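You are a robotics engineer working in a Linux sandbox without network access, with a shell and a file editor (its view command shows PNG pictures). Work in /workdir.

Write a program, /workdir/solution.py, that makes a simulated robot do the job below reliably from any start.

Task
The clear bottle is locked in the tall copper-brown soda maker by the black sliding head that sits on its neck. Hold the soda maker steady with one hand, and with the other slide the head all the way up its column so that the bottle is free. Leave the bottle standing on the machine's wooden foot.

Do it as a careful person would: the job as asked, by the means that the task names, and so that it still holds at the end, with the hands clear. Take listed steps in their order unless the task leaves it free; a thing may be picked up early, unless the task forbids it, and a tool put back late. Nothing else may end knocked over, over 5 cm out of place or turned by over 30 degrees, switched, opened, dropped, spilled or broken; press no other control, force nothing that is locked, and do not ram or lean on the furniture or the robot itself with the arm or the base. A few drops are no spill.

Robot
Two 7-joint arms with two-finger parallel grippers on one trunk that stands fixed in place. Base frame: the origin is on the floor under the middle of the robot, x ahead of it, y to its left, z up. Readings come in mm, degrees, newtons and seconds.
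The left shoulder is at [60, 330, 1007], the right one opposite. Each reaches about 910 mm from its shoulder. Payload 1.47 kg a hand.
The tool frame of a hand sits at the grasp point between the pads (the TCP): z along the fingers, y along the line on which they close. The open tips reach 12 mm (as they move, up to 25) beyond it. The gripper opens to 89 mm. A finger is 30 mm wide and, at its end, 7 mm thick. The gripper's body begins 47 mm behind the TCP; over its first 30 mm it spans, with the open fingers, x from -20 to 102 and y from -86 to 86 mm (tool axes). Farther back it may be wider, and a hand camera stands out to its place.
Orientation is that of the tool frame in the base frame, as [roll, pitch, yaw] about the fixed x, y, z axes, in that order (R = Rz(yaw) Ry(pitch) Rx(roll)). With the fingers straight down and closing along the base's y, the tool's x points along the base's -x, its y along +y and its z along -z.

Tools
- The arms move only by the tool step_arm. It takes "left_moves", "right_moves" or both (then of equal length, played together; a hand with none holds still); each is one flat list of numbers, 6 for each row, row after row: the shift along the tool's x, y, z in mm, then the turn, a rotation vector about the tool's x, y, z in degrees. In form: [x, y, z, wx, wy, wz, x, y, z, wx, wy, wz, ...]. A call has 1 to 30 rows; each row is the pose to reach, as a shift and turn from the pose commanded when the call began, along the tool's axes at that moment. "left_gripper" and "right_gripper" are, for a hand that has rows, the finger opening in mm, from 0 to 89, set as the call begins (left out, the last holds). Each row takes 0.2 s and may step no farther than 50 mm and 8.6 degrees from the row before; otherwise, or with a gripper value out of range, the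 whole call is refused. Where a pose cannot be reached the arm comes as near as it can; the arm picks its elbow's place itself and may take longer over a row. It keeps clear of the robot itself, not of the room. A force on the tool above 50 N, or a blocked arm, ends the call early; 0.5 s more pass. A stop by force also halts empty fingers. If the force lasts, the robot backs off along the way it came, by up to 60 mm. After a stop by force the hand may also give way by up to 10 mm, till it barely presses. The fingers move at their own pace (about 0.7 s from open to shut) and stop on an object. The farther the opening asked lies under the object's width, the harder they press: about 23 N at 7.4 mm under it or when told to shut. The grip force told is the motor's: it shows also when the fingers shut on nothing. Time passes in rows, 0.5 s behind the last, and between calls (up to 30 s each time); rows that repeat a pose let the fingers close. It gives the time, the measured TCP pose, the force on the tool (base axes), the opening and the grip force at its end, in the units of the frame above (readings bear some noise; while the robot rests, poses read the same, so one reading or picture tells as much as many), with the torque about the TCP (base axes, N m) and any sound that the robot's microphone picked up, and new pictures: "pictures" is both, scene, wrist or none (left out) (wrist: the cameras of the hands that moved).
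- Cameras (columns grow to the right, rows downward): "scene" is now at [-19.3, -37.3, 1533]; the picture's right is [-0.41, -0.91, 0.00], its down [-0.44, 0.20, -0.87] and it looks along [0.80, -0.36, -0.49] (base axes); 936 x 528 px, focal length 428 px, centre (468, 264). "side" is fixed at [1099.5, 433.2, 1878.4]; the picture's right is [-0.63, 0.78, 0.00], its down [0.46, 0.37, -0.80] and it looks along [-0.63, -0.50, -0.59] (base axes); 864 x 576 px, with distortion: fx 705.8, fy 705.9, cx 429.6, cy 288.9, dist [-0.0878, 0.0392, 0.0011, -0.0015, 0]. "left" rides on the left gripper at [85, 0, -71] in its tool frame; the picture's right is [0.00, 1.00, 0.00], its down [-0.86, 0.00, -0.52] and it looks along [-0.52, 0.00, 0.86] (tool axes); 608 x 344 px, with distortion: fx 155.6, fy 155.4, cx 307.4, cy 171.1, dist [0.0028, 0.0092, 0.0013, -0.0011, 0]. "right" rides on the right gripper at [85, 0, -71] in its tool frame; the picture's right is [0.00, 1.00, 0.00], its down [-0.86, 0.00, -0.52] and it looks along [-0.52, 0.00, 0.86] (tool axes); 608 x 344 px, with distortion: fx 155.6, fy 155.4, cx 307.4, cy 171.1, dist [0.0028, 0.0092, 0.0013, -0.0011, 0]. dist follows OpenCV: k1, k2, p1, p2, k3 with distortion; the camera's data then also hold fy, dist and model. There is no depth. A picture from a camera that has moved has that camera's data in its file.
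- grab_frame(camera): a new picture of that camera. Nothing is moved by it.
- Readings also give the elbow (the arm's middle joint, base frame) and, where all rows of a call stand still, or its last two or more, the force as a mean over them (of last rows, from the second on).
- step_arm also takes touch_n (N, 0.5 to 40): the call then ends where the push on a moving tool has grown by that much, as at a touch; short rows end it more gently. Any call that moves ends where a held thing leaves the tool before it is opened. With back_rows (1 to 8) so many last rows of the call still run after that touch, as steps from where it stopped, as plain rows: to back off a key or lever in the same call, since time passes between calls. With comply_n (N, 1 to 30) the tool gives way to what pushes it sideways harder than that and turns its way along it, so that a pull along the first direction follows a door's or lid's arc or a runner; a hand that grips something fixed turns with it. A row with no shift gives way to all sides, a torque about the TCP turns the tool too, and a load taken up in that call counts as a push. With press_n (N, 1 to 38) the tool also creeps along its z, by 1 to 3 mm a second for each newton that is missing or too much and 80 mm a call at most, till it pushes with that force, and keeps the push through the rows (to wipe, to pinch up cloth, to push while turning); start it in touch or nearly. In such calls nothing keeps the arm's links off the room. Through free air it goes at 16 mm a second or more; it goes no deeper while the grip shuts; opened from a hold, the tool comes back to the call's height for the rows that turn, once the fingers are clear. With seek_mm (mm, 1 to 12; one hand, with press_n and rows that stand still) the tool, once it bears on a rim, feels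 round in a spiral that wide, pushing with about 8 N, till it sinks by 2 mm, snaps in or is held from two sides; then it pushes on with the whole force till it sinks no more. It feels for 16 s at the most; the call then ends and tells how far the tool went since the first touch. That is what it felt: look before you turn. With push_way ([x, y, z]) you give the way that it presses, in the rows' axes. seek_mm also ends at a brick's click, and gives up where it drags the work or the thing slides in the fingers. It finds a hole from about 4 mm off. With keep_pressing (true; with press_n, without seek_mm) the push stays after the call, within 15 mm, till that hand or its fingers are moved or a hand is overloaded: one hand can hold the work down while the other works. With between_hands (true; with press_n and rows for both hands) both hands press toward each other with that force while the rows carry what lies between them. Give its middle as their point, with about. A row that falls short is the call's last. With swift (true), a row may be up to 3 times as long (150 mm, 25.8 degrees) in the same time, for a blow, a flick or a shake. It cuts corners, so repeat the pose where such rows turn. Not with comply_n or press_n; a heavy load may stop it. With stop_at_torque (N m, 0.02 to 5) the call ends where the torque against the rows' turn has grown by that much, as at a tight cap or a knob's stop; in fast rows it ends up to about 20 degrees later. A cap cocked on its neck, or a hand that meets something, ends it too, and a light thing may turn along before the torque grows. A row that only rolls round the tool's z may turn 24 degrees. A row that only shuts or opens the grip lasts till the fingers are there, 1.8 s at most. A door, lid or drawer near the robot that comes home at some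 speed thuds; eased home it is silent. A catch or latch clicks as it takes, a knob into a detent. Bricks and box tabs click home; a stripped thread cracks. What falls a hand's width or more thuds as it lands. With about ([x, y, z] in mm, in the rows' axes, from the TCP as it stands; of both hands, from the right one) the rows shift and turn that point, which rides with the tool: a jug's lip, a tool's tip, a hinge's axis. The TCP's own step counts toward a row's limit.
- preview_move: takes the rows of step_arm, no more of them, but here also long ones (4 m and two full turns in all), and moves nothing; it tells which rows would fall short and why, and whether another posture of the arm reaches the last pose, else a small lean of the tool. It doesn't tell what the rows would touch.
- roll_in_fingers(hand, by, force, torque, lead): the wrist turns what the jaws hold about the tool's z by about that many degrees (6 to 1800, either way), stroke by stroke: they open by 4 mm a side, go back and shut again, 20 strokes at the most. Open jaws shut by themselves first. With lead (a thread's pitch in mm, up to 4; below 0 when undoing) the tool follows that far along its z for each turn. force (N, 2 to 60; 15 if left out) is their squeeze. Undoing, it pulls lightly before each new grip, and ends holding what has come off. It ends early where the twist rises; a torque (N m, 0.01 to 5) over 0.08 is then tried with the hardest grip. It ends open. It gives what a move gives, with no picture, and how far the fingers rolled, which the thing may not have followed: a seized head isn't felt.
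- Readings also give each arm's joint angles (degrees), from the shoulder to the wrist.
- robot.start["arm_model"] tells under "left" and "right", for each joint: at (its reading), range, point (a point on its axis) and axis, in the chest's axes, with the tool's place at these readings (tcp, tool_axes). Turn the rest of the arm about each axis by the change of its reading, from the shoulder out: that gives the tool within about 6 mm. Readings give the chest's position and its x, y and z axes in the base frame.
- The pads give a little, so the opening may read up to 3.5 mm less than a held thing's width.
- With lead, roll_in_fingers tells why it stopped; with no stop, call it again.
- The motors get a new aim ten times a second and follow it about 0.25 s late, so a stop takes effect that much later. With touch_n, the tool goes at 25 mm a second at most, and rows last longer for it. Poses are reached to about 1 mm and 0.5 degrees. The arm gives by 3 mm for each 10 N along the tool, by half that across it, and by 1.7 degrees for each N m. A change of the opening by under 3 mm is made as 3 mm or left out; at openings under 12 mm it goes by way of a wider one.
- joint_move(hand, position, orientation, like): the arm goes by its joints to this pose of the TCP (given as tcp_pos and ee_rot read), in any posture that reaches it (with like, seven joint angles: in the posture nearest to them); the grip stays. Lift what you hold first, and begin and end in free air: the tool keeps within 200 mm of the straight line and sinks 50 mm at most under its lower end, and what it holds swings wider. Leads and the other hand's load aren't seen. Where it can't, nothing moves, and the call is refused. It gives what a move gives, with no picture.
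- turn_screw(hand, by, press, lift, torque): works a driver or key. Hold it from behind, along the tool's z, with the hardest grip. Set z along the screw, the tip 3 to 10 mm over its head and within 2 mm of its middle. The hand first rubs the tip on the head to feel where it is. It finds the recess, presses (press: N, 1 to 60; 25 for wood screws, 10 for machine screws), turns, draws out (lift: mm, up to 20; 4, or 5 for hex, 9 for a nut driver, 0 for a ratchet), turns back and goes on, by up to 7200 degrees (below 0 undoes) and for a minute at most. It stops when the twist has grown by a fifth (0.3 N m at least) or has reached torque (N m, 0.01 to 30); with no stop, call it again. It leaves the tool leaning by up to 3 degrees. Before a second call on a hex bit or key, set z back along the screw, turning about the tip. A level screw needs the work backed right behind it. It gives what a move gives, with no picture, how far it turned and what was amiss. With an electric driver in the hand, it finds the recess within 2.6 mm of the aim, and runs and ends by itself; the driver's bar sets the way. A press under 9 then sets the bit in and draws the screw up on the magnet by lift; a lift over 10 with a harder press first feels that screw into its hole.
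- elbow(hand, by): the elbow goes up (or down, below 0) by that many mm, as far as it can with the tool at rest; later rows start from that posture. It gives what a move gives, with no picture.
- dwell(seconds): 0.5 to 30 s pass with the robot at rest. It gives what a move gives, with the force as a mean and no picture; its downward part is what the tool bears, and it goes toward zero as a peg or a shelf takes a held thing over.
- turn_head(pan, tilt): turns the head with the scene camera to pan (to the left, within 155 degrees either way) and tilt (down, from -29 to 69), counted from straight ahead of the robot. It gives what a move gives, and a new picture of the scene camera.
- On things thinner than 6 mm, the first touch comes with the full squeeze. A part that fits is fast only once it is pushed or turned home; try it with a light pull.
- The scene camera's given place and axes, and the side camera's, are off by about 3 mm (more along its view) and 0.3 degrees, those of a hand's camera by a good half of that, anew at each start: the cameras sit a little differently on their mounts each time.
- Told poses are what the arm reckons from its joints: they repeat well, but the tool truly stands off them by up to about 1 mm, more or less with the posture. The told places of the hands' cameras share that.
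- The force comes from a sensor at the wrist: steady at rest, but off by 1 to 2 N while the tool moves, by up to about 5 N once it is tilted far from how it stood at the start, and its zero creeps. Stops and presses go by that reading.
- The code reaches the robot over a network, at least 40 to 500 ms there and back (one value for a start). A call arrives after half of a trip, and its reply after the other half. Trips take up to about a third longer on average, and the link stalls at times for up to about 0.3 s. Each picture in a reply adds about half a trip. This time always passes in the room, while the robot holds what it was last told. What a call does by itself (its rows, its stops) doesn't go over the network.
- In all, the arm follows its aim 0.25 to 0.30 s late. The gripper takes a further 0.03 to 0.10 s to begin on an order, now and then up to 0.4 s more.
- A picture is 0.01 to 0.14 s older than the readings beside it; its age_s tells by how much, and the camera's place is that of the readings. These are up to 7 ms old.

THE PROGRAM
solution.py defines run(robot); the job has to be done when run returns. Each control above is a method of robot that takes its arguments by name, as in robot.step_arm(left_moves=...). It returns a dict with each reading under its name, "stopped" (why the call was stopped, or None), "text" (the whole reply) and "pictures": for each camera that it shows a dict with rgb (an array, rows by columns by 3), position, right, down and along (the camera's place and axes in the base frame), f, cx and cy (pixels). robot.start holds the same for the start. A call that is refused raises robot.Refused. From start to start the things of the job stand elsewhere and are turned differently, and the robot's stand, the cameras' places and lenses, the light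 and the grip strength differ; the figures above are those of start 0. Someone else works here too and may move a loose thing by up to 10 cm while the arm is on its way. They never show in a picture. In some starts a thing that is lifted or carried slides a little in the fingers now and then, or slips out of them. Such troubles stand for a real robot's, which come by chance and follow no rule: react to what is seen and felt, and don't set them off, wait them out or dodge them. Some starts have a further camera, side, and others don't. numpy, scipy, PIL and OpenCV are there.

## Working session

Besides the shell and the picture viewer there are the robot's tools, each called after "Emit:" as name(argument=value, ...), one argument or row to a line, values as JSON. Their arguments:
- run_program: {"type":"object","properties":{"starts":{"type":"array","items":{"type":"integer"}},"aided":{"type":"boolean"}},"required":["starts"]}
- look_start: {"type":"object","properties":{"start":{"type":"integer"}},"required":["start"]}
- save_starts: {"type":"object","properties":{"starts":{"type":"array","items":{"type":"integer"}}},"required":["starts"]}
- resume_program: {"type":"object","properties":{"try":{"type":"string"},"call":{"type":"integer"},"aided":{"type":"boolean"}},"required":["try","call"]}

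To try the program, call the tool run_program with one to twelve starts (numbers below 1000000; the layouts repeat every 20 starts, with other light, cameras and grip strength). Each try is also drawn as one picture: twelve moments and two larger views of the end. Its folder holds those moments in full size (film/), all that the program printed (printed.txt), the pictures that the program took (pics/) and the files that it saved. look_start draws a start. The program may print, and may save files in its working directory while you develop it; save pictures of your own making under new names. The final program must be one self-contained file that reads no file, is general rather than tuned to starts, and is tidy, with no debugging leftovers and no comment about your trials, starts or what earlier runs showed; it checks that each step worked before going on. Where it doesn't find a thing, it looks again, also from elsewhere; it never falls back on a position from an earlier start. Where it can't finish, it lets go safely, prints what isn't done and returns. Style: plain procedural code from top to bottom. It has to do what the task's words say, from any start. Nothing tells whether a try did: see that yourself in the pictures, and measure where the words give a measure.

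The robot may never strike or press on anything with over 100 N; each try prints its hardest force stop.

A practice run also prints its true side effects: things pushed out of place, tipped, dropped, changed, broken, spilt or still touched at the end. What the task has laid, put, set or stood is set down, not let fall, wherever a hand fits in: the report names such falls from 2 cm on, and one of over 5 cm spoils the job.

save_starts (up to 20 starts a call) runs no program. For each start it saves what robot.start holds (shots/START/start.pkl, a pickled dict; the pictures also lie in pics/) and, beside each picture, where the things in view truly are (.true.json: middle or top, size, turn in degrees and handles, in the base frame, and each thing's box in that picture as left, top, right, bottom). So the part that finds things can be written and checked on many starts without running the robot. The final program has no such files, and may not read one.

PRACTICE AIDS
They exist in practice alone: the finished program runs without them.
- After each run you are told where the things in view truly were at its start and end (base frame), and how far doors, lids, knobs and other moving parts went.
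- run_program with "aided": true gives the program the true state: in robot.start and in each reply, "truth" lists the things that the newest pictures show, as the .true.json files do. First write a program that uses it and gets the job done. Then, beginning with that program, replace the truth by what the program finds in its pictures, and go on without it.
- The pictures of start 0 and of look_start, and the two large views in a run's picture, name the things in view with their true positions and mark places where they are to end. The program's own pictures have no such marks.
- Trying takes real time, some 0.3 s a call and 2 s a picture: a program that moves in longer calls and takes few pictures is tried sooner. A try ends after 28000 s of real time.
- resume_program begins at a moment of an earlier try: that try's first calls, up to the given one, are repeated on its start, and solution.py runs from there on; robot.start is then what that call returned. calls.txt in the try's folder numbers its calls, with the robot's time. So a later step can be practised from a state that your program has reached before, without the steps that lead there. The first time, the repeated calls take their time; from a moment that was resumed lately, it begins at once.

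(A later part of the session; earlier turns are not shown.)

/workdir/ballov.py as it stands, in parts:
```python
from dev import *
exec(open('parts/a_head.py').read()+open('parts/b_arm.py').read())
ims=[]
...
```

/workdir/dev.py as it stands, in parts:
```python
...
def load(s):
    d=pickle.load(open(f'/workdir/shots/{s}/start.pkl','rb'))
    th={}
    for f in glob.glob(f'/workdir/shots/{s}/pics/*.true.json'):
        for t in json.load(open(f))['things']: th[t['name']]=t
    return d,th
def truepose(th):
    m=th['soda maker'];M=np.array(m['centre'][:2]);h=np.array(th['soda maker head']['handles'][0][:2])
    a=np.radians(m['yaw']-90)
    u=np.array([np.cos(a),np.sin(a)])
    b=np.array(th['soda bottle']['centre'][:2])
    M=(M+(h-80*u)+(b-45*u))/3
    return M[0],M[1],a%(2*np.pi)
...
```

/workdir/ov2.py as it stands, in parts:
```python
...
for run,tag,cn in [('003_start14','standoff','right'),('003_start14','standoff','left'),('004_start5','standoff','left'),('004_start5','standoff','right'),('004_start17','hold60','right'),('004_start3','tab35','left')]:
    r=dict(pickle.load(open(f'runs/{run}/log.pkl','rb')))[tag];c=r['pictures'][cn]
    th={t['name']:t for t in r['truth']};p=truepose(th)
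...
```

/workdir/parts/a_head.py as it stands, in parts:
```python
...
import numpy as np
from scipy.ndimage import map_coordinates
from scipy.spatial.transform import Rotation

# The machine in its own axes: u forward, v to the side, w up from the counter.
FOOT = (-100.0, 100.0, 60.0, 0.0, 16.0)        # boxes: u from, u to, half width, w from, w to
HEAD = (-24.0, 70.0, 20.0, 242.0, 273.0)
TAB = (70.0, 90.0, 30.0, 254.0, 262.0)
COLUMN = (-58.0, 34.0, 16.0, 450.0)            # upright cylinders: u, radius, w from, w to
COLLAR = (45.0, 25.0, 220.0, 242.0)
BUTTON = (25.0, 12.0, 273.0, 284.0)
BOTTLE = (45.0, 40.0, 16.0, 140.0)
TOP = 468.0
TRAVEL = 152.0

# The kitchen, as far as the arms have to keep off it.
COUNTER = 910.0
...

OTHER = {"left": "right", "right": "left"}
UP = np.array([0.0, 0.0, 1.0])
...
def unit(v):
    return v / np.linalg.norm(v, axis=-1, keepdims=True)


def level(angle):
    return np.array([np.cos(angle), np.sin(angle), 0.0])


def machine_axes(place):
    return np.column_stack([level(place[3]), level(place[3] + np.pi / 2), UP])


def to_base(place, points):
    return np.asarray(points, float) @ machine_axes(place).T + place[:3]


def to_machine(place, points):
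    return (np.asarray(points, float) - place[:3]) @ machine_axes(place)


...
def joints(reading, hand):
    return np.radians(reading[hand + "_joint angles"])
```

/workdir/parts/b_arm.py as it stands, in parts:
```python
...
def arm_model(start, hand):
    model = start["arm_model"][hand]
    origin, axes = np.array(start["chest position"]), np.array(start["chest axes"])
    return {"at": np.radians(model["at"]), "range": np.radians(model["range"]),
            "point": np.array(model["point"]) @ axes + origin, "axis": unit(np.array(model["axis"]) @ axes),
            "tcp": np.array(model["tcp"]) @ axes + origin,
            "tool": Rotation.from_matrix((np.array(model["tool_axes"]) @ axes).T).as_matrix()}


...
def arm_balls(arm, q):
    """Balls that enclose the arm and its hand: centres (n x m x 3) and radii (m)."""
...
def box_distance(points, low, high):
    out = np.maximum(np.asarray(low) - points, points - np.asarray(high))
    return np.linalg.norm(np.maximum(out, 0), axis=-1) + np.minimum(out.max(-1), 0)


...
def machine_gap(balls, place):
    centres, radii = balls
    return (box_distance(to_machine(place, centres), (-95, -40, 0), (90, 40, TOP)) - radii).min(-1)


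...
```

View /workdir/pics/z.png

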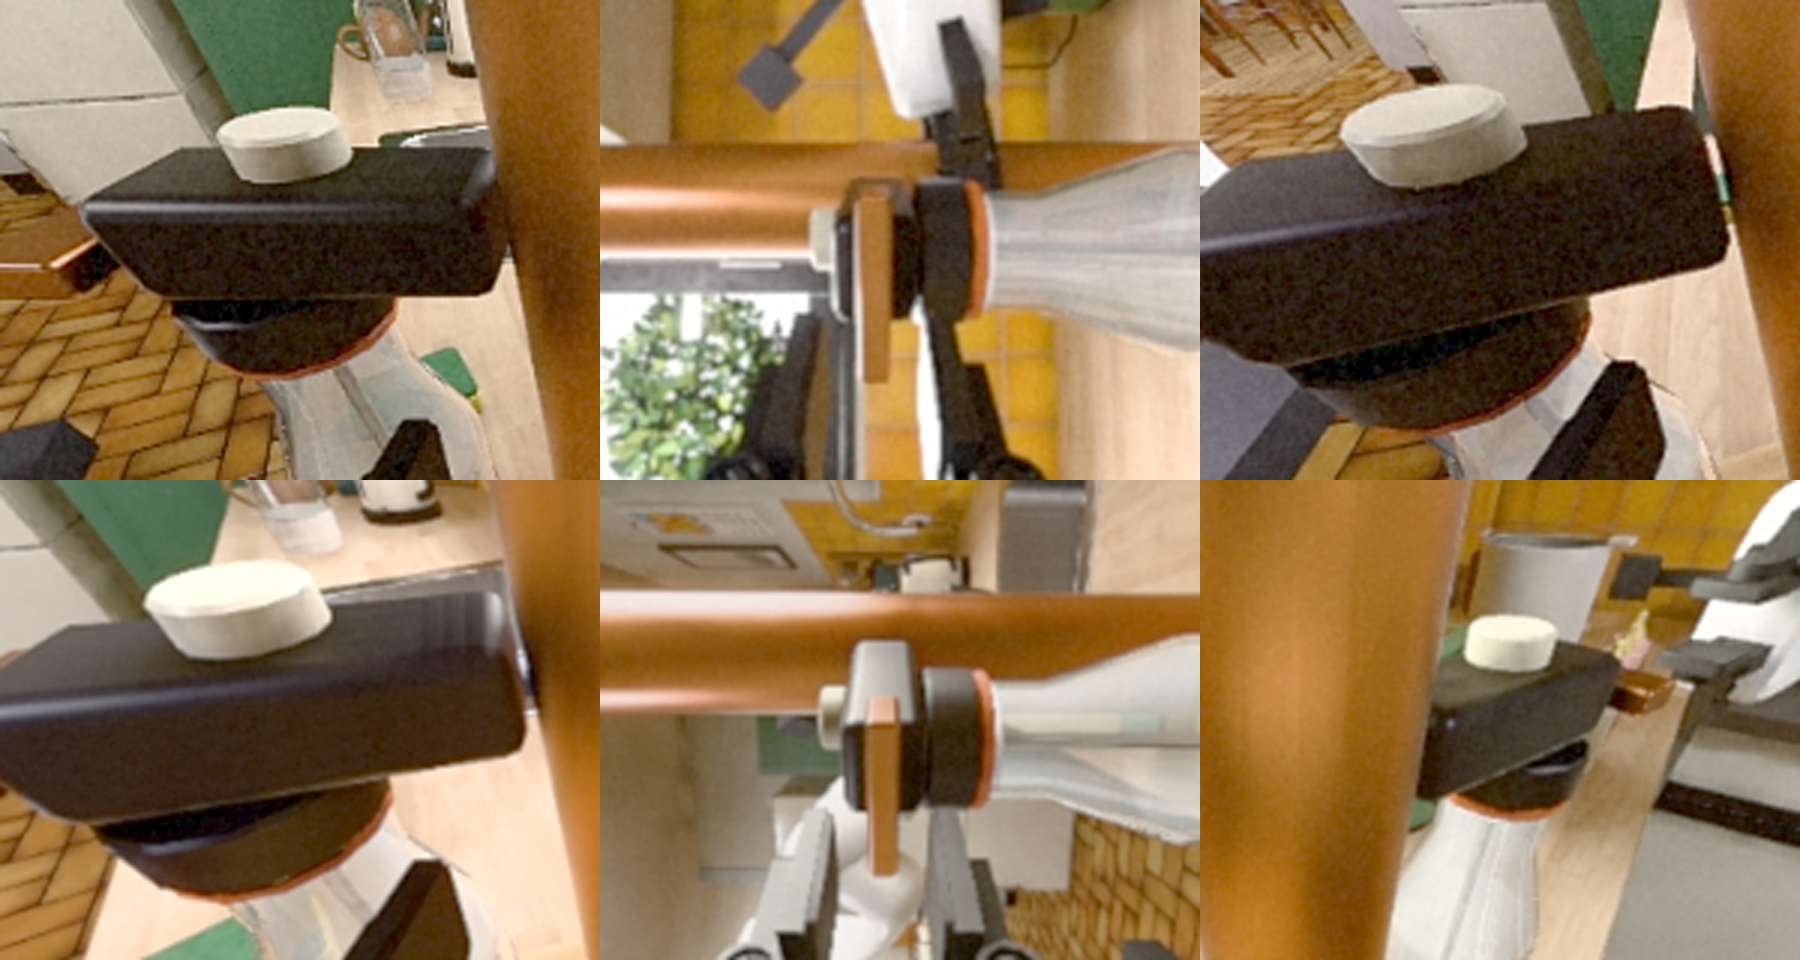

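```bash
cd /workdir && python - <<'E'
s=open('parts/a_head.py').read()
a=s.index('# The machine in its own axes');b=s.index('# The kitchen')
s=s[:a]+'''# The machine in its own axes: u forward, v to the side, w up from the counter.
FOOT = (-100.0, 100.0, 60.0, 0.0, 16.0, 3.0)          # boxes: u from, u to, half width, w from, w to, rounding
HEAD = (-24.0, 70.0, 20.0, 243.0, 273.0, 4.0)
TAB = (70.0, 90.0, 30.0, 253.0, 263.0, 0.0)
COLUMN = (-60.0, 34.0, 16.0, 468.0, 18.0)             # upright cylinders: u, radius, w from, w to, rounding on top
COLLAR = (45.0, 25.0, 222.0, 242.0, 0.0)
BUTTON = (25.0, 12.0, 273.0, 284.0, 0.0)
BOTTLE = (45.0, 40.0, 16.0, 140.0, 0.0)
NECK = (19.0, 200.0)                                  # radius and height where the bottle's shoulder ends
TRAVEL = 152.0

'''+s[b:]
s=s.replace("from scipy.ndimage import map_coordinates\n","")
open('parts/a_head.py','w').write(s)
s=open('parts/b_arm.py').read().replace('(90, 40, TOP)','(90, 40, COLUMN[3])')
open('parts/b_arm.py','w').write(s)
E
cat > parts/c_see.py <<'E'


# ---------------------------------------------------------------- seeing the machine

def project(camera, points):
    """Columns and rows of points in a picture; what is not in front of the lens lands far outside."""
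    seen = (points - camera["position"]) @ np.column_stack([camera["right"], camera["down"], camera["along"]])
    depth = np.maximum(seen[..., 2], 0.3 * np.linalg.norm(seen, axis=-1))
    x, y = seen[..., 0] / depth, seen[..., 1] / depth
    k1, k2, p1, p2, k3 = camera.get("dist", np.zeros(5))
    square = x * x + y * y
    gain = 1 + square * (k1 + square * (k2 + square * k3))
    x, y = x * gain + 2 * p1 * x * y + p2 * (square + 2 * x * x), y * gain + p1 * (square + 2 * y * y) + 2 * p2 * x * y
    pixels = np.stack([camera["cx"] + camera["f"] * x, camera["cy"] + camera.get("fy", camera["f"]) * y], -1) - 0.5
    return np.where((seen[..., 2] < depth)[..., None], -1e4, pixels)


def sample(image, pixels):
    """The picture's values at pixels (n x m x 2); zero outside it."""
    return cv2.remap(image, pixels.astype(np.float32), None, cv2.INTER_LINEAR)


def edge_map(colour, blur):
    """For each pixel, the edge's strength and the doubled angle of its normal, as a vector."""
    smooth = cv2.GaussianBlur(colour, (0, 0), blur)
    down, right = (slope * (blur + 1) for slope in np.gradient(smooth, axis=(0, 1)))
    doubled = np.stack([(right ** 2 - down ** 2).sum(2), (2 * right * down).sum(2)], 2)
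    energy = (right ** 2 + down ** 2).sum(2, keepdims=True)
    return (doubled / (energy + 0.003) * (energy / (energy + 0.15)) ** 0.5).astype(np.float32)


def make_view(arms, reading, name):
    """A picture with its camera, its colour and edge maps, and the parts of the robot that may hide things."""
    view = dict(reading["pictures"][name])
    red, green, blue = np.log(view["rgb"].astype(np.float32) + 14).transpose(2, 0, 1)
    view["colour"] = np.stack([(red + green + blue) / 3, 3 * (red - green), green - blue], 2)
    view["edges"] = {blur: edge_map(view["colour"], blur) for blur in BLURS}
    balls = [arm_balls(arms[hand], joints(reading, hand)[None]) for hand in OTHER]
    centres, radii = np.vstack([ball[0][0] for ball in balls]), np.concatenate([ball[1] for ball in balls])
    apart = np.linalg.norm(centres - view["position"], axis=1) > radii + 10
    view["robot"] = centres[apart], radii[apart]
    return view


def in_sight(view, points):
    """Which points lie in the picture and are not behind the robot."""
    pixels = project(view, points)
    inside = ((pixels > 3) & (pixels < np.array(view["rgb"].shape[1::-1]) - 4)).all(-1)
    centres, radii = view["robot"][0] - view["position"], view["robot"][1]
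    rays = points - view["position"]
    along = np.clip(unit(rays) @ centres.T, 0, np.linalg.norm(rays, axis=-1, keepdims=True))
    miss = (centres ** 2).sum(1) + along ** 2 - 2 * along * (unit(rays) @ centres.T)
    return inside & (miss > radii ** 2).all(-1)


def machine_depth(points, rise):
    """How deep points (machine axes) lie inside the machine; below zero outside it."""
    depths = []
    for (u0, u1, v, w0, w1, rounding), lift in ((FOOT, 0), (HEAD, rise), (TAB, rise)):
        low, high = np.array([u0, -v, w0 + lift]) + rounding, np.array([u1, v, w1 + lift]) - rounding
        depths.append(rounding - box_distance(points, low, high))
    for (u, radius, w0, w1, rounding), lift in ((COLUMN, 0), (COLLAR, rise), (BUTTON, rise), (BOTTLE, 0)):
        section = np.stack([np.hypot(points[..., 0] - u, points[..., 1]), points[..., 2] - lift], -1)
        depth = rounding - box_distance(section, (-radius, w0 - rounding), (radius - rounding, w1 - rounding))
        depths.append(np.minimum(depth, section[..., 1] - w0))
    return np.max(depths, axis=0)


def machine_rods():
    """The machine's edges as rods: rows of point, direction, radius, and the number of the part."""
    rods = []

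    def rod(start, end, radii, spacing, part):
        start, end = np.array(start, float), np.array(end, float)
        count = max(1, round(np.linalg.norm(end - start) / spacing))
        for share in (np.arange(count) + 0.5) / count:
            rods.append([*(start + share * (end - start)), *unit(end - start), np.interp(share, (0, 1), radii), part])

    def ring(u, radius, w, thickness, spacing, part):
        for angle in np.linspace(0, 2 * np.pi, round(2 * np.pi * (radius + thickness) / spacing), endpoint=False):
            rods.append([*(radius * level(angle) + (u, 0, w)), *level(angle + np.pi / 2), thickness, part])

    for (u0, u1, v, w0, w1, r), spacing, part in ((FOOT, 12, STAND), (HEAD, 5, SLIDER), (TAB, 5, SLIDER)):
        corners = [(u, side, w) for u in (u0 + r, u1 - r) for side in (r - v, v - r) for w in (w0 + r, w1 - r)]
        for i, bit in ((i, bit) for i in range(8) for bit in (1, 2, 4) if not i & bit):
            rod(corners[i], corners[i + bit], (r, r), spacing, part)
    for (u, radius, w0, w1, r), spacing, part in ((COLUMN, 9, STAND), (COLLAR, 6, SLIDER), (BUTTON, 4, SLIDER)):
        rod((u, 0, w0), (u, 0, w1 - r), (radius, radius), spacing, part)
        ring(u, radius, w0, 0, spacing, part)
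        ring(u, radius - r, w1 - r, r, spacing * 0.7, part)
    u, radius, w0, w1, _ = BOTTLE
    rod((u, 0, w0), (u, 0, w1), (radius, radius), 12, FLASK)
    rod((u, 0, w1), (u, 0, NECK[1]), (radius, NECK[0]), 12, FLASK)
    return np.array(rods)


def outline(view, place):
    """The machine's visible edges: points (machine axes), doubled normals in the picture, weights, parts."""
    rods = np.repeat(machine_rods(), 2, axis=0)
    rods[1::2, 6] *= -1
    rods = rods[(rods[:, 6] != 0) | (np.arange(len(rods)) % 2 == 0)]
    direction, radius, part = rods[:, 3:6], rods[:, 6:7], rods[:, 7]
    middle = rods[:, :3] + np.outer(part == SLIDER, UP * place[4])
    eye = to_machine(place, view["position"])
    aside = np.cross(direction, eye - middle)
    distance = np.linalg.norm(aside, axis=1, keepdims=True) + 1e-6
    sine = np.clip(radius / distance, -1, 1)
    points = middle + radius * (np.sqrt(1 - sine ** 2) * aside + sine * np.cross(aside, direction)) / distance
    rays = points[:, None] + unit(eye - points)[:, None] * np.r_[0, np.geomspace(2, 220, 22)][:, None]
    shown = (machine_depth(rays, place[4]).max(1) < 0.6) & in_sight(view, to_base(place, points))
    points, direction, part = points[shown], direction[shown], part[shown]
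    run = project(view, to_base(place, points + direction)) - project(view, to_base(place, points))
    angle = 2 * np.arctan2(run[:, 0], -run[:, 1])
    weight = np.linalg.norm(np.cross(direction, unit(eye - points)), axis=1)
    return points, np.stack([np.cos(angle), np.sin(angle)], 1), weight, part


def agreement(view, edges, place, places, blur):
    """For each of the places near `place`, how well each point of the outline lies on an edge of the picture."""
    points, normals, weight, part = edges
    if not len(points):
        return np.zeros((len(places), 0))
    cos, sin = np.cos(places[:, 3:4]), np.sin(places[:, 3:4])
    u, v, w = points.T
    moved = np.stack([u * cos - v * sin, u * sin + v * cos, w + (places[:, 4:5] - place[4]) * (part == SLIDER)], -1)
    return (sample(view["edges"][blur], project(view, moved + places[:, None, :3])) * normals).sum(-1) * weight


def match(views, place, blur=BLURS[1], parts=(STAND, SLIDER, FLASK)):
    """The mean agreement of these parts' outline with the pictures, and how much of that outline is in sight."""
    total = seen = 0.0
    for view in views:
        edges = outline(view, place)
        chosen = np.isin(edges[3], parts)
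        total += agreement(view, edges, place, place[None], blur)[0, chosen].sum()
        seen += edges[2][chosen].sum()
    return total / (seen + 10), seen


def fit(views, place, spread, blurs=BLURS):
    """The place near the given one at which the outline agrees best with the pictures."""
    rng, spread = np.random.default_rng(0), np.array(spread, float)
    for blur in blurs:
        anchor, outlines = place, [outline(view, place) for view in views]
        shape = np.diag(spread)
        for _ in range(7):
            steps = rng.normal(size=(160, len(shape))) @ shape
            places = place + steps
            score = sum(agreement(view, edges, anchor, places, blur).sum(1) for view, edges in zip(views, outlines))
            best = steps[np.argsort(-score)[:16]]
            place, shape = place + best.mean(0), (best - 0.5 * best.mean(0)) / 3.6
        spread = spread / 2.5
    return place


def find_columns(view, count=4):
    """Spots on the counter at which the picture shows an upright red-brown post as wide as the column."""
    spots = np.stack(np.meshgrid(np.arange(450, 1060, 12.0), np.arange(-700, 600, 5.0), [COUNTER]), -1).reshape(-1, 1, 3)
    heights = np.linspace(COLUMN[2] + 40, COLUMN[3] - 20, 16)
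    axis = spots + heights[:, None] * UP
    across = COLUMN[1] * unit(np.cross(UP, spots - view["position"]))
    redness = cv2.GaussianBlur(view["colour"][..., 1], (0, 0), 1.2)

    def read(points):
        return sample(redness, project(view, points))

    inner = np.max([read(axis + share * across) for share in (-0.6, 0, 0.6)], axis=0)
    steps = [np.maximum(read(axis + 0.7 * side * across), inner - 0.3) - read(axis + 1.3 * side * across) for side in (-1, 1)]
    contrast = np.clip(np.min(steps, axis=0), -0.2, 0.5) * in_sight(view, axis)
    top = np.clip(read(axis[:, -1:]) - read(axis[:, -1:] + 36 * UP), -0.2, 0.5)[:, 0]
    score = contrast @ np.where(heights > BUTTON[3], 1.0, 0.4) + 1.5 * top * in_sight(view, axis[:, -1])
    spots, found = spots[:, 0], []
    for _ in range(count):
        found.append(spots[np.argmax(score)])
        score[np.linalg.norm(spots - found[-1], axis=1) < 45] = -np.inf
    return found


def search(views, rise=0.0):
    """The machine's place in the pictures, without a guess, with its agreement."""
    guesses = []
    for column in find_columns(views[0]):
        toward = unit((column - views[0]["position"]) * (1, 1, 0))
        shifts = np.array([[*(deep * toward + wide * np.cross(UP, toward)), 0, 0]
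                           for deep in np.arange(-36, 37, 9) for wide in (-4, 0, 4)])
        for facing in np.radians(np.arange(0, 360, 12)):
            place = np.r_[column - COLUMN[0] * level(facing), facing, rise]
            edges = outline(views[0], place)
            score = agreement(views[0], edges, place, place + shifts, BLURS[0]).sum(1) / (edges[2].sum() + 40)
            guesses.append((score.max(), place + shifts[np.argmax(score)]))
    guesses.sort(key=lambda guess: -guess[0])
    places = [fit(views, place, (8, 8, 3, 0.12, 0)) for _, place in guesses[:6]]
    return max(((place, match(views, place)[0]) for place in places), key=lambda item: item[1])
E
cat >> parts/a_head.py <<'E'
E
python - <<'E'
s=open('/workdir/parts/a_head.py').read()
s=s.replace('OTHER = {','''# Seeing.
STAND, SLIDER, FLASK = 0, 1, 2      # the parts of the outline: foot and column, sliding head, bottle
BLURS = (2.2, 1.2, 0.7)

OTHER = {''')
open('/workdir/parts/a_head.py','w').write(s)
E
cat > seetest.py <<'E'
import time,sys
from dev import load,truepose
exec(open('parts/a_head.py').read()+open('parts/b_arm.py').read()+open('parts/c_see.py').read())
np.set_printoptions(linewidth=200,suppress=True,precision=1)
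for s in map(int,sys.argv[1:]) if sys.argv[1:] else range(60):
    d,th=load(s);p=truepose(th);T=np.array([p[0],p[1],910,p[2],0])
    arms={h:arm_model(d,h) for h in OTHER}
    t=time.time();v=make_view(arms,d,'scene')
    col=to_base(T,(COLUMN[0],0,0));cs=find_columns(v)
    P,q=search([v]);e=P-T;e[3]=np.degrees((e[3]+np.pi)%(2*np.pi)-np.pi)
    print(s,round(np.degrees(p[2])),[round(np.linalg.norm(c-col)) for c in cs],e[:4],'q %.2f seen %d'%(q,match([v],P)[1]),'%.1fs'%(time.time()-t),flush=True)
E
python seetest.py 0 1 2 3 4 5 6 7 8 9
```

```text
0 152 [21, 65, 72, 148] [ 7.  -0.3 -4.1 -0.3] q 0.54 seen 306 4.3s
1 171 [27, 24, 170, 74] [ 4.5  0.7 -4.4 -0.1] q 0.53 seen 296 4.1s
2 157 [6, 55, 103, 163] [ 7.4  2.5 -7.6  0.2] q 0.54 seen 294 4.7s
3 165 [9, 54, 55, 151] [ 8.  -0.4 -1.9 -0.6] q 0.58 seen 306 4.4s
4 102 [72, 14, 145, 124] [ 0.7  4.1 -2.1  0.1] q 0.59 seen 322 4.3s
5 251 [18, 32, 80, 113] [ 0.8  4.6 -4.7 -0.5] q 0.61 seen 324 4.5s
6 151 [11, 80, 126, 198] [ 5.9  4.7 -4.9  0.6] q 0.54 seen 301 4.4s
7 197 [74, 12, 138, 60] [11.  -1.6 -8.3  0.8] q 0.53 seen 298 4.2s
8 183 [15, 61, 36, 108] [ 7.3  4.1 -6.9  0.1] q 0.51 seen 294 4.2s
9 181 [26, 23, 75, 160] [ 2.4  2.9  0.3 -0.9] q 0.51 seen 307 4.2s
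```

```bash
cd /workdir && cat > calib.py <<'E'
import time,sys,pickle,glob
from dev import load,truepose
exec(open('parts/a_head.py').read()+open('parts/b_arm.py').read()+open('parts/c_see.py').read())
np.set_printoptions(linewidth=200,suppress=True,precision=1)
sets=[]
for run,s in [('003_start14',14),('004_start3',3),('004_start17',17),('004_start5',5)]:
    L=dict(pickle.load(open(f'runs/{run}/log.pkl','rb')));d,_=load(s);arms={h:arm_model(d,h) for h in OTHER}
    for tags in (('standoff','hold60'),):
        vs=[make_view(arms,L[t],c) for t in tags for c in L[t]['pictures'] if c!='scene']
        vs+=[make_view(arms,L['tab35'],c) for c in L['tab35']['pictures'] if c!='scene']
        p=truepose({t['name']:t for t in L['standoff']['truth']});T=np.array([p[0],p[1],910,p[2],0])
        sets.append([vs,T,T.copy()])
for s in range(0,24,2):
    d,th=load(s);p=truepose(th);T=np.array([p[0],p[1],910,p[2],0]);arms={h:arm_model(d,h) for h in OTHER}
    sets.append([[make_view(arms,d,'scene')],T,T.copy()])
def total(): 
    return sum(match(vs,P,BLURS[2])[0]*(3 if len(vs)>1 else 1) for vs,T,P in sets)
G=globals()
for it in range(3):
    E=[]
    for S in sets:
        S[2]=fit(S[0],S[2],(4,4,3,0.03,0));e=S[2]-S[1];e[3]=np.degrees(e[3]);E.append(np.r_[e[:3]@machine_axes(S[1]),e[3]])
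    E=np.array(E);print(E[:4]);print('scene',E[4:].mean(0),E[4:].std(0))
    for name,idx in [('COLUMN',0),('COLUMN',1),('COLUMN',3),('COLUMN',4),('FOOT',0),('FOOT',1),('FOOT',2),('FOOT',4),('FOOT',5),('HEAD',0),('HEAD',1),('HEAD',2),('HEAD',3),('HEAD',4),('HEAD',5),('TAB',1),('TAB',2),('TAB',3),('TAB',4),('COLLAR',1),('COLLAR',2),('COLLAR',3),('BUTTON',1),('BUTTON',3),('BOTTLE',1),('BOTTLE',3),('NECK',0)]:
        old=G[name];res=[]
        ds=np.array([-2,-1,0,1,2])*(2.0 if it==0 else 1.0)
        for dv in ds:
            v=list(old);v[idx]=old[idx]+dv
            if name=='FOOT' and idx==5 and v[5]<0: res.append(0);continue
            G[name]=tuple(v);res.append(total())
        v=list(old);v[idx]=float(old[idx]+ds[np.argmax(res)]);G[name]=tuple(v)
        print(name,idx,old[idx],'->',v[idx],((np.array(res)-max(res))*100).round(),flush=True)
    for n in 'FOOT HEAD TAB COLUMN COLLAR BUTTON BOTTLE NECK'.split(): print(n,'=',G[n])
E
timeout 570 python calib.py
```

```text
[[-2.3 -1.2  0.7  1.2]
 [ 0.6 -0.5 -1.4 -0.5]
 [ 3.  -1.3 -1.8  0.9]
 [-2.4 -1.1 -1.4 -0.7]]
scene [-3.3 -2.1 -5.1  0. ] [4.8 5.8 2.7 0.5]
COLUMN 0 -60.0 -> -60.0 [-81. -27.   0. -38. -85.]
COLUMN 1 34.0 -> 34.0 [-129.  -14.    0. -134. -282.]
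COLUMN 3 468.0 -> 466.0 [-11.   0.  -2. -14. -25.]
COLUMN 4 18.0 -> 18.0 [-1. -0.  0. -3. -7.]
FOOT 0 -100.0 -> -98.0 [-11.  -7.  -2.   0.  -1.]
FOOT 1 100.0 -> 100.0 [-15.  -6.   0.  -5. -15.]
FOOT 2 60.0 -> 58.0 [ -8.   0.  -2. -17. -36.]
FOOT 4 16.0 -> 16.0 [ -5.  -0.   0. -11. -16.]
FOOT 5 3.0 -> 3.0 [-1194.   -15.     0.    -2.    -6.]
HEAD 0 -24.0 -> -24.0 [-8. -4.  0. -2. -5.]
HEAD 1 70.0 -> 70.0 [ -8.  -2.   0. -16. -15.]
HEAD 2 20.0 -> 20.0 [-27.  -4.   0. -23. -44.]
HEAD 3 243.0 -> 243.0 [ -8.  -7.   0. -12. -23.]
HEAD 4 273.0 -> 273.0 [-19.  -5.   0. -20. -33.]
HEAD 5 4.0 -> 8.0 [-63. -37. -11.  -6.   0.]
TAB 1 90.0 -> 90.0 [-19.  -1.   0.  -7. -28.]
TAB 2 30.0 -> 30.0 [-27.  -9.   0. -17. -31.]
TAB 3 253.0 -> 253.0 [-43. -21.   0.  -5. -27.]
TAB 4 263.0 -> 263.0 [-78. -34.   0. -23. -66.]
COLLAR 1 25.0 -> 27.0 [-39. -24.  -2.   0. -27.]
COLLAR 2 222.0 -> 222.0 [-38. -12.   0.  -1.  -6.]
COLLAR 3 242.0 -> 244.0 [-34. -18.  -3.   0.  -3.]
BUTTON 1 12.0 -> 12.0 [-41. -20.   0. -10. -47.]
BUTTON 3 284.0 -> 284.0 [-59. -18.   0. -18. -47.]
BOTTLE 1 40.0 -> 40.0 [-24. -10.   0. -10. -33.]
BOTTLE 3 140.0 -> 142.0 [-3. -2. -1.  0. -0.]
NECK 0 19.0 -> 21.0 [-7. -3. -0.  0. -1.]
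FOOT = (-98.0, 100.0, 58.0, 0.0, 16.0, 3.0)
HEAD = (-24.0, 70.0, 20.0, 243.0, 273.0, 8.0)
TAB = (70.0, 90.0, 30.0, 253.0, 263.0, 0.0)
COLUMN = (-60.0, 34.0, 16.0, 466.0, 18.0)
COLLAR = (45.0, 27.0, 222.0, 244.0, 0.0)
BUTTON = (25.0, 12.0, 273.0, 284.0, 0.0)
BOTTLE = (45.0, 40.0, 16.0, 142.0, 0.0)
NECK = (21.0, 200.0)
[[-2.7 -1.9 -3.   0.6]
 [ 1.   0.1 -1.2 -0.3]
 [ 2.9 -1.1 -1.8  1.3]
 [-2.2 -0.7 -1.6 -0.7]]
scene [-2.  -1.9 -3.9  0. ] [5.  5.4 3.2 0.3]
COLUMN 0 -60.0 -> -60.0 [-32.  -8.   0. -12. -35.]
COLUMN 1 34.0 -> 33.0 [ -27.    0.  -11.  -69. -152.]
COLUMN 3 466.0 -> 466.0 [-11.  -4.   0.  -3.  -6.]
COLUMN 4 18.0 -> 16.0 [ 0. -1. -1. -2. -4.]
FOOT 0 -98.0 -> -96.0 [-2. -1. -1. -1.  0.]
FOOT 1 100.0 -> 100.0 [-7. -2.  0. -2. -5.]
FOOT 2 58.0 -> 58.0 [-11.  -3.   0.  -1. -10.]
FOOT 4 16.0 -> 16.0 [ -3.  -1.   0.  -8. -10.]
FOOT 5 3.0 -> 3.0 [-18.  -3.   0.  -1.  -3.]
HEAD 0 -24.0 -> -26.0 [ 0. -2. -0. -1. -4.]
HEAD 1 70.0 -> 70.0 [ -6.  -2.   0. -13. -16.]
HEAD 2 20.0 -> 21.0 [-27. -14.  -2.   0.  -3.]
HEAD 3 243.0 -> 243.0 [ -9.  -4.   0. -11. -17.]
HEAD 4 273.0 -> 272.0 [ -8.   0.  -2.  -5. -12.]
HEAD 5 8.0 -> 7.0 [ -9.   0.  -1.  -5. -15.]
TAB 1 90.0 -> 89.0 [-2.  0. -0. -3. -7.]
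TAB 2 30.0 -> 29.0 [ -5.   0.  -0. -10. -18.]
TAB 3 253.0 -> 254.0 [-16.  -9.  -2.   0.  -9.]
TAB 4 263.0 -> 263.0 [-10.  -4.   0.  -7. -23.]
COLLAR 1 27.0 -> 27.0 [ -6.  -1.   0. -13. -30.]
COLLAR 2 222.0 -> 223.0 [-19.  -9.  -3.   0.  -0.]
COLLAR 3 244.0 -> 244.0 [-8. -9.  0. -2. -4.]
BUTTON 1 12.0 -> 12.0 [-21. -10.   0.  -2. -13.]
BUTTON 3 284.0 -> 283.0 [-18.   0.  -5. -17. -33.]
BOTTLE 1 40.0 -> 40.0 [ -9.  -4.   0.  -1. -10.]
BOTTLE 3 142.0 -> 142.0 [-1. -1.  0. -1. -1.]
NECK 0 21.0 -> 20.0 [-0.  0. -0. -0. -0.]
FOOT = (-96.0, 100.0, 58.0, 0.0, 16.0, 3.0)
HEAD = (-26.0, 70.0, 21.0, 243.0, 272.0, 7.0)
TAB = (70.0, 89.0, 29.0, 254.0, 263.0, 0.0)
COLUMN = (-60.0, 33.0, 16.0, 466.0, 16.0)
COLLAR = (45.0, 27.0, 223.0, 244.0, 0.0)
BUTTON = (25.0, 12.0, 273.0, 283.0, 0.0)
BOTTLE = (45.0, 40.0, 16.0, 142.0, 0.0)
NECK = (20.0, 200.0)
[[-3.4 -1.5 -2.2  0.5]
 [ 0.7  0.5 -0.9 -0.4]
 [ 2.7 -0.8 -1.5  0.8]
 [-2.2 -0.3 -1.3 -0.4]]
scene [-0.6 -1.2 -2.8 -0.1] [4.7 4.8 2.8 0.6]
COLUMN 0 -60.0 -> -60.0 [-37. -13.   0.  -5. -28.]
COLUMN 1 33.0 -> 33.0 [-55. -12.   0. -27. -95.]
COLUMN 3 466.0 -> 465.0 [ -4.   0.  -0.  -5. -12.]
COLUMN 4 16.0 -> 15.0 [-0.  0. -1. -2. -3.]
FOOT 0 -96.0 -> -94.0 [-2. -2. -1. -1.  0.]
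FOOT 1 100.0 -> 100.0 [-3. -1.  0. -1. -5.]
FOOT 2 58.0 -> 58.0 [-11.  -3.   0.  -3. -13.]
FOOT 4 16.0 -> 16.0 [-5. -1.  0. -6. -7.]
FOOT 5 3.0 -> 3.0 [-17.  -4.   0.  -2.  -4.]
HEAD 0 -26.0 -> -26.0 [-4. -1.  0. -2. -1.]
HEAD 1 70.0 -> 70.0 [ -4.  -1.   0. -15. -15.]
HEAD 2 21.0 -> 21.0 [-17.  -6.   0.  -7. -20.]
HEAD 3 243.0 -> 243.0 [ -8.  -5.   0. -10. -21.]
HEAD 4 272.0 -> 272.0 [-23.  -6.   0. -13. -15.]
HEAD 5 7.0 -> 7.0 [-29. -10.   0.  -4.  -7.]
TAB 1 89.0 -> 90.0 [-11.  -5.  -0.   0.  -1.]
TAB 2 29.0 -> 29.0 [-14.  -7.   0.  -2. -10.]
TAB 3 254.0 -> 254.0 [ -8.  -2.   0.  -7. -10.]
TAB 4 263.0 -> 263.0 [ -8.  -5.   0.  -7. -20.]
COLLAR 1 27.0 -> 27.0 [ -8.  -3.   0.  -9. -23.]
COLLAR 2 223.0 -> 223.0 [-8. -2.  0. -1. -2.]
COLLAR 3 244.0 -> 244.0 [-8. -8.  0. -4. -6.]
BUTTON 1 12.0 -> 12.0 [-22.  -9.   0.  -4. -17.]
BUTTON 3 283.0 -> 283.0 [-37. -14.   0.  -9. -22.]
BOTTLE 1 40.0 -> 40.0 [ -8.  -3.   0.  -1. -10.]
BOTTLE 3 142.0 -> 142.0 [-1. -1.  0. -0. -0.]
NECK 0 20.0 -> 20.0 [-1. -0.  0. -0. -1.]
FOOT = (-94.0, 100.0, 58.0, 0.0, 16.0, 3.0)
HEAD = (-26.0, 70.0, 21.0, 243.0, 272.0, 7.0)
TAB = (70.0, 90.0, 29.0, 254.0, 263.0, 0.0)
COLUMN = (-60.0, 33.0, 16.0, 465.0, 15.0)
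COLLAR = (45.0, 27.0, 223.0, 244.0, 0.0)
BUTTON = (25.0, 12.0, 273.0, 283.0, 0.0)
BOTTLE = (45.0, 40.0, 16.0, 142.0, 0.0)
NECK = (20.0, 200.0)
```

```bash
cd /workdir && python - <<'E'
s=open('parts/a_head.py').read()
a=s.index('FOOT = (');b=s.index('TRAVEL =')
s=s[:a]+'''FOOT = (-98.0, 100.0, 58.0, 0.0, 16.0, 3.0)      # boxes: u from, u to, half width, w from, w to, rounding
HEAD = (-25.0, 70.0, 21.0, 243.0, 272.0, 7.0)
TAB = (70.0, 90.0, 29.5, 253.5, 263.0, 0.0)
COLUMN = (-60.0, 33.0, 16.0, 465.0, 15.0)        # upright cylinders: u, radius, w from, w to, rounding on top
COLLAR = (45.0, 27.0, 223.0, 243.0, 0.0)
BUTTON = (25.0, 12.0, 272.0, 283.0, 0.0)
BOTTLE = (45.0, 40.0, 16.0, 142.0, 0.0)
NECK = (20.0, 200.0)                             # radius and height where the bottle's shoulder ends
'''+s[b:]
open('parts/a_head.py','w').write(s)
E
(python seetest.py $(seq 0 29) > /tmp/s1.txt & python seetest.py $(seq 30 59) > /tmp/s2.txt; wait); cat /tmp/s1.txt /tmp/s2.txt; cat showlog.py; python showlog.py runs/004_start3; python showlog.py runs/004_start17
```

```text
0 152 [33, 40, 96, 195] [ 4.6 -0.2 -2.2 -0.9] q 0.57 seen 289 4.5s
1 171 [24, 27, 74, 182] [-1.6  1.4 -0.6 -0.1] q 0.52 seen 288 4.3s
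2 157 [42, 19, 103, 151] [ 1.9  2.6 -3.8  0.4] q 0.56 seen 287 4.3s
3 165 [9, 67, 42, 90] [ 2.5 -0.5  1.4 -0.7] q 0.59 seen 289 4.0s
4 102 [72, 27, 23, 133] [-5.3  4.3  2.1  0.2] q 0.59 seen 304 4.2s
5 251 [41, 32, 80, 137] [-5.   5.2 -0.4 -1.5] q 0.62 seen 303 4.3s
6 151 [80, 32, 18, 198] [ 5.2  4.5 -3.6  0.4] q 0.56 seen 285 4.3s
7 197 [49, 12, 101, 148] [ 4.5 -0.1 -3.6  0.6] q 0.55 seen 295 4.3s
8 183 [10, 49, 96, 48] [-1.1  4.6 -1.1 -0.1] q 0.52 seen 296 4.1s
9 181 [26, 75, 60, 148] [ 4.8  2.1 -0.7 -0.7] q 0.52 seen 295 4.1s
10 141 [75, 35, 26, 83] [ 6.   3.1 -3.  -0.3] q 0.59 seen 295 4.2s
11 196 [22, 64, 70, 149] [-8.3  3.   6.2  0.4] q 0.54 seen 285 4.1s
12 224 [70, 22, 28, 142] [ 4.4 -9.3 -0.2  0.1] q 0.58 seen 301 4.8s
13 142 [37, 87, 84, 143] [5.2 5.2 2.3 0.7] q 0.55 seen 292 4.3s
14 157 [4, 51, 100, 46] [10.8 -1.  -6.5  0.6] q 0.56 seen 287 4.0s
15 129 [14, 86, 35, 135] [ 3.4  0.7 -4.1 -0.6] q 0.60 seen 287 4.4s
16 133 [58, 10, 40, 169] [ 1.   2.3 -5.1  0.9] q 0.59 seen 294 4.6s
17 187 [54, 35, 84, 158] [-2.2  0.3  2.5 -0.7] q 0.53 seen 290 4.2s
18 141 [71, 23, 29, 156] [-9.5  1.9  2.8 -0.8] q 0.61 seen 288 4.5s
19 166 [41, 89, 21, 161] [ 7.3  2.3 -4.   0.4] q 0.55 seen 297 4.5s
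20 152 [40, 59, 9, 91] [ 0.8  2.4  0.9 -0.4] q 0.51 seen 295 4.5s
21 171 [14, 145, 60, 51] [-6.7  4.3 -1.2 -0.6] q 0.52 seen 288 3.9s
22 157 [66, 7, 114, 163] [-2.1  0.2 -4.3 -0.3] q 0.58 seen 288 4.8s
23 165 [9, 42, 90, 56] [-2.7 -3.4 -3.3 -0.5] q 0.59 seen 290 4.6s
24 102 [71, 23, 38, 133] [  77.7  -71.1    0.4 -113.7] q 0.56 seen 166 3.8s
25 251 [33, 65, 17, 80] [ 82.4  51.8   1.6 107.8] q 0.61 seen 164 4.1s
26 151 [43, 92, 42, 153] [-3.4  4.7  0.6  0.6] q 0.57 seen 288 4.1s
27 197 [51, 12, 103, 148] [ 2.7  2.8 -2.2 -0. ] q 0.55 seen 288 4.3s
28 183 [13, 48, 96, 144] [-0.   1.4  1.7 -0.4] q 0.53 seen 297 4.1s
29 181 [26, 75, 48, 98] [-6.9  3.1  5.7 -1.1] q 0.51 seen 288 3.7s
30 141 [74, 13, 123, 186] [-4.2  0.4 -5.5  0.2] q 0.54 seen 292 4.5s
31 196 [39, 22, 87, 147] [-2.4 -6.2  1.7  0.1] q 0.53 seen 286 4.1s
32 224 [34, 63, 82, 16] [121.1  36.3 -11.9 131.9] q 0.55 seen 166 4.3s
33 142 [71, 24, 27, 119] [ 3.4  6.3 -1.3  0.4] q 0.56 seen 293 4.0s
34 157 [15, 34, 99, 147] [ 1.8 -3.1 -1.1 -0.1] q 0.58 seen 287 4.3s
35 129 [49, 38, 159, 99] [-6.2 -0.5  2.9 -0.2] q 0.59 seen 286 4.4s
36 133 [72, 27, 23, 75] [-9.   5.5  0.5  0.5] q 0.57 seen 303 4.5s
37 187 [58, 40, 9, 146] [ 4.   0.2  0.2 -1. ] q 0.51 seen 286 4.0s
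38 141 [83, 34, 29, 134] [-0.8 -1.4 -0.3 -1.2] q 0.61 seen 288 4.1s
39 166 [33, 52, 81, 538] [ 7.2  0.5 -1.2  0.1] q 0.51 seen 296 4.1s
40 152 [3, 78, 47, 128] [-7.   3.9 -7.  -0.3] q 0.52 seen 298 4.1s
41 171 [24, 73, 24, 158] [-4.1 -3.   0.7 -0.1] q 0.54 seen 287 4.3s
42 157 [19, 30, 79, 151] [2.9 4.1 0.1 0.5] q 0.57 seen 288 4.8s
43 165 [66, 7, 151, 114] [10.2  2.7 -7.5 -0.3] q 0.61 seen 291 4.7s
44 102 [71, 26, 132, 22] [  74.4  -71.4    1.5 -111.9] q 0.58 seen 164 4.0s
45 251 [29, 19, 68, 125] [ 89.1  54.4  -4.4 110. ] q 0.61 seen 163 4.0s
46 151 [67, 8, 115, 78] [-7.4  0.1 -2.5  0.4] q 0.56 seen 288 4.7s
47 197 [114, 38, 23, 159] [-4.8  3.4 -3.6  0.2] q 0.56 seen 295 4.2s
48 183 [13, 36, 120, 96] [-2.  -0.1 -1.9  0.1] q 0.54 seen 299 4.1s
49 181 [38, 87, 48, 160] [-9.3  1.1  2.  -0.9] q 0.55 seen 294 4.7s
50 141 [14, 74, 47, 159] [5.  1.6 0.3 0.7] q 0.54 seen 293 4.2s
51 196 [11, 76, 161, 58] [-1.1  0.1 -2.9 -0.1] q 0.55 seen 288 4.3s
52 224 [34, 131, 51, 83] [ 0.6 -1.1  5.5  0.1] q 0.60 seen 302 4.4s
53 142 [58, 39, 11, 107] [ 8.5  0.4 -1.2  0.8] q 0.57 seen 292 4.4s
54 157 [51, 21, 99, 105] [ 6.  -2.  -8.4  1.1] q 0.56 seen 289 4.1s
55 129 [13, 49, 98, 62] [-2.6  0.2 -2.   0.2] q 0.57 seen 288 4.3s
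56 133 [58, 12, 89, 144] [-11.6  -1.5   7.    1. ] q 0.57 seen 303 4.1s
57 187 [67, 33, 158, 19] [-2.5 -0.   2.7 -0.2] q 0.49 seen 285 4.3s
58 141 [15, 70, 119, 167] [ 2.4 -0.8 -3.5 -0.6] q 0.60 seen 293 4.4s
59 166 [20, 64, 69, 113] [-4.4  1.6 -0.5 -0.4] q 0.53 seen 296 3.9s
import pickle,sys,numpy as np
for run in sys.argv[1:]:
    L=pickle.load(open(run+'/log.pkl','rb'));print('==',run)
    for tag,r in L:
        th={t['name']:t for t in r.get('truth',[])}
        m=th.get('soda maker',{});b=th.get('soda bottle',{})
        print('%-8s'%tag,*['%s%s F%s w%s/%s'%(h[0],np.round(r[h+'_tcp_pos']).astype(int).tolist(),np.round(r[h+'_contact_force']).astype(int).tolist(),r[h+'_gripper_width'],round(r[h+'_finger_force'])) for h in('left','right')],[int(v) for v in m.get('centre',[])],m.get('tilt'),th.get('soda maker head',{}).get('now'),r['stopped'] or '')
== runs/004_start3
head     l[327, 330, 1229] F[0, 0, 0] w88.8/0 r[327, -330, 1229] F[0, 0, 0] w88.8/0 [782, -13, 1144] 0 152.0 
standoff l[587, 68, 1168] F[0, 0, -1] w24.0/0 r[766, -152, 1149] F[-2, 1, 1] w88.8/0 [782, -13, 1144] 0 152.0 
hold60   l[587, 68, 1168] F[0, 0, -1] w24.0/0 r[806, -84, 1132] F[-2, 0, 1] w88.8/0 [782, -13, 1144] 0 152.0 
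hold0    l[587, 68, 1168] F[0, 0, -1] w24.0/0 r[835, -33, 1119] F[-2, 1, 1] w88.8/0 [782, -13, 1144] 0 152.0 
gripped  l[587, 68, 1168] F[0, 0, -1] w24.0/0 r[835, -34, 1119] F[-1, -2, 1] w66.5/24 [781, -13, 1144] 0 152.0 
tab35    l[654, 34, 1167] F[0, 0, -1] w24.0/0 r[835, -34, 1119] F[-2, -1, 1] w66.5/24 [781, -13, 1144] 0 152.0 
tab0     l[685, 19, 1169] F[0, 0, 0] w24.0/0 r[834, -34, 1119] F[-4, -2, 1] w66.5/24 [780, -12, 1144] 0 152.0 
pinched  l[685, 18, 1167] F[0, 2, -1] w10.0/24 r[834, -33, 1119] F[-2, -1, 1] w66.5/25 [780, -12, 1144] 0 151.9 
preload  l[683, 18, 1167] F[-4, 2, -2] w10.0/25 r[833, -33, 1118] F[6, 2, 12] w66.5/24 [779, -12, 1144] 0 151.9 
lift10   l[683, 19, 1174] F[-3, 1, -12] w10.0/25 r[833, -33, 1118] F[3, 2, 10] w66.5/24 [778, -12, 1144] 0 144.5 
lift10   l[683, 18, 1184] F[-4, 2, -13] w10.0/25 r[833, -33, 1118] F[4, 0, 12] w66.5/24 [778, -12, 1144] 0 134.6 
lift20   l[683, 19, 1204] F[-4, 1, -12] w10.0/25 r[833, -33, 1118] F[5, 2, 11] w66.5/24 [778, -11, 1144] 0 114.6 
lift50   l[683, 19, 1257] F[0, -1, -13] w10.0/25 r[832, -33, 1118] F[-1, -1, 11] w66.5/24 [778, -11, 1144] 0 61.7 
lift50   l[683, 20, 1306] F[-1, 1, -13] w10.0/25 r[832, -33, 1118] F[-1, -1, 11] w66.5/24 [778, -11, 1144] 0 11.9 
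top      l[684, 19, 1320] F[2, 0, -10] w10.0/24 r[832, -33, 1117] F[-4, -1, 1] w66.5/24 [777, -11, 1145] 0 -0.0 stopped in row 16 (left hand): the force on the tool changed by as much as was asked; the commanded pose now lies on the row's line, as far along as the tool got
relax    l[683, 20, 1318] F[1, -2, 4] w10.0/25 r[831, -32, 1117] F[-4, 4, 1] w66.0/24 [777, -10, 1144] 0 0.0 
open     l[682, 20, 1318] F[0, -1, -1] w44.9/0 r[832, -32, 1117] F[-2, 2, 1] w66.0/23 [777, -10, 1144] 0 0.0 
back     l[595, 65, 1309] F[0, 0, 0] w44.9/0 r[832, -32, 1117] F[-1, 3, 1] w66.0/24 [777, -11, 1144] 0 0.1 
unload   l[595, 64, 1310] F[1, 0, -1] w44.9/0 r[836, -34, 1117] F[-3, 0, -16] w66.5/24 [781, -12, 1144] 0 0.1 
open     l[594, 64, 1310] F[1, -1, 0] w44.9/0 r[836, -34, 1118] F[-2, 1, 1] w88.8/0 [781, -12, 1144] 0 0.1 
back     l[595, 64, 1310] F[1, 0, -1] w44.9/0 r[772, -145, 1153] F[-2, 1, 1] w88.8/0 [781, -12, 1144] 0 0.1 
end      l[594, 64, 1310] F[1, 0, -1] w44.9/0 r[772, -145, 1153] F[-2, 1, 1] w88.8/0 [781, -12, 1144] 0 0.1 
== runs/004_start17
head     l[433, 330, 1229] F[0, 0, 0] w88.7/0 r[327, -330, 1230] F[0, 0, 0] w88.7/0 [711, -240, 1144] 0 152.0 
standoff l[502, -211, 1168] F[0, 0, 0] w24.1/0 r[737, -372, 1149] F[0, 0, 0] w88.7/0 [711, -240, 1144] 0 152.0 
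hold60   l[502, -210, 1168] F[0, 0, 0] w24.1/0 r[754, -296, 1132] F[0, -1, 0] w88.7/0 [711, -240, 1144] 0 152.0 
hold0    l[502, -211, 1168] F[0, 0, 0] w24.1/0 r[767, -241, 1120] F[2, -3, 2] w88.7/0 [711, -240, 1144] 0 152.0 
gripped  l[502, -211, 1168] F[0, 0, 0] w24.1/0 r[768, -240, 1119] F[1, -2, 0] w67.6/28 [710, -239, 1144] 0 152.0 
tab35    l[574, -232, 1168] F[0, -1, 0] w24.1/0 r[767, -239, 1119] F[2, -1, 0] w67.6/28 [710, -239, 1144] 0 152.0 
tab0     l[608, -242, 1168] F[0, 0, 0] w24.1/0 r[767, -239, 1119] F[1, -1, 0] w67.3/28 [709, -239, 1144] 0 152.0 
pinched  l[608, -242, 1168] F[0, 2, 0] w9.9/28 r[767, -239, 1119] F[4, -3, 1] w67.3/28 [709, -239, 1144] 0 151.9 
preload  l[606, -242, 1168] F[-3, 0, 0] w9.9/28 r[765, -239, 1118] F[11, 0, 12] w67.6/27 [708, -239, 1144] 0 151.9 
lift10   l[606, -242, 1169] F[-5, 3, -10] w9.9/28 r[765, -239, 1118] F[8, -2, 14] w67.9/28 [707, -239, 1144] 0 151.9 
lift10   l[606, -243, 1177] F[-6, 3, -12] w9.9/27 r[765, -239, 1118] F[7, -2, 14] w67.9/28 [707, -240, 1144] 0 143.3 
lift20   l[605, -243, 1197] F[-4, 0, -12] w9.9/28 r[764, -238, 1118] F[6, 0, 10] w67.9/28 [706, -240, 1144] 0 123.3 
lift50   l[605, -244, 1247] F[-2, -2, -12] w9.9/28 r[764, -238, 1117] F[3, 0, 10] w67.9/28 [706, -240, 1144] 0 73.3 
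lift50   l[605, -243, 1300] F[-4, 0, -12] w9.9/28 r[764, -237, 1116] F[6, 1, 9] w67.6/28 [706, -240, 1144] 0 20.2 
top      l[606, -243, 1322] F[1, -2, -7] w9.9/28 r[764, -237, 1116] F[-3, -2, 1] w67.6/28 [705, -240, 1145] 1 -0.0 stopped in row 17 (left hand): the force on the tool changed by as much as was asked; the commanded pose now lies on the row's line, as far along as the tool got
relax    l[603, -242, 1320] F[0, -4, 5] w9.9/28 r[763, -236, 1116] F[-2, 0, 0] w67.3/27 [704, -239, 1144] 0 0.0 
open     l[603, -241, 1320] F[0, 0, 0] w44.4/0 r[763, -236, 1116] F[-2, 1, 0] w67.3/28 [705, -238, 1144] 0 0.1 
back     l[511, -212, 1312] F[0, 0, 0] w44.4/0 r[764, -236, 1116] F[-2, 2, 0] w67.3/27 [705, -238, 1144] 0 0.1 
unload   l[510, -212, 1313] F[0, 0, 0] w44.7/0 r[768, -238, 1116] F[-2, 2, -9] w67.3/27 [709, -240, 1145] 1 0.1 
open     l[510, -212, 1313] F[0, 0, 0] w44.7/0 r[768, -238, 1116] F[0, 0, 0] w88.7/0 [709, -240, 1144] 0 0.1 
back     l[510, -212, 1313] F[0, 0, 0] w44.7/0 r[739, -361, 1152] F[0, 0, 0] w88.7/0 [709, -240, 1144] 0 0.1 
end      l[510, -212, 1313] F[0, 0, 0] w44.7/0 r[740, -361, 1152] F[1, 0, 1] w88.7/0 [709, -240, 1144] 0 0.1 
```

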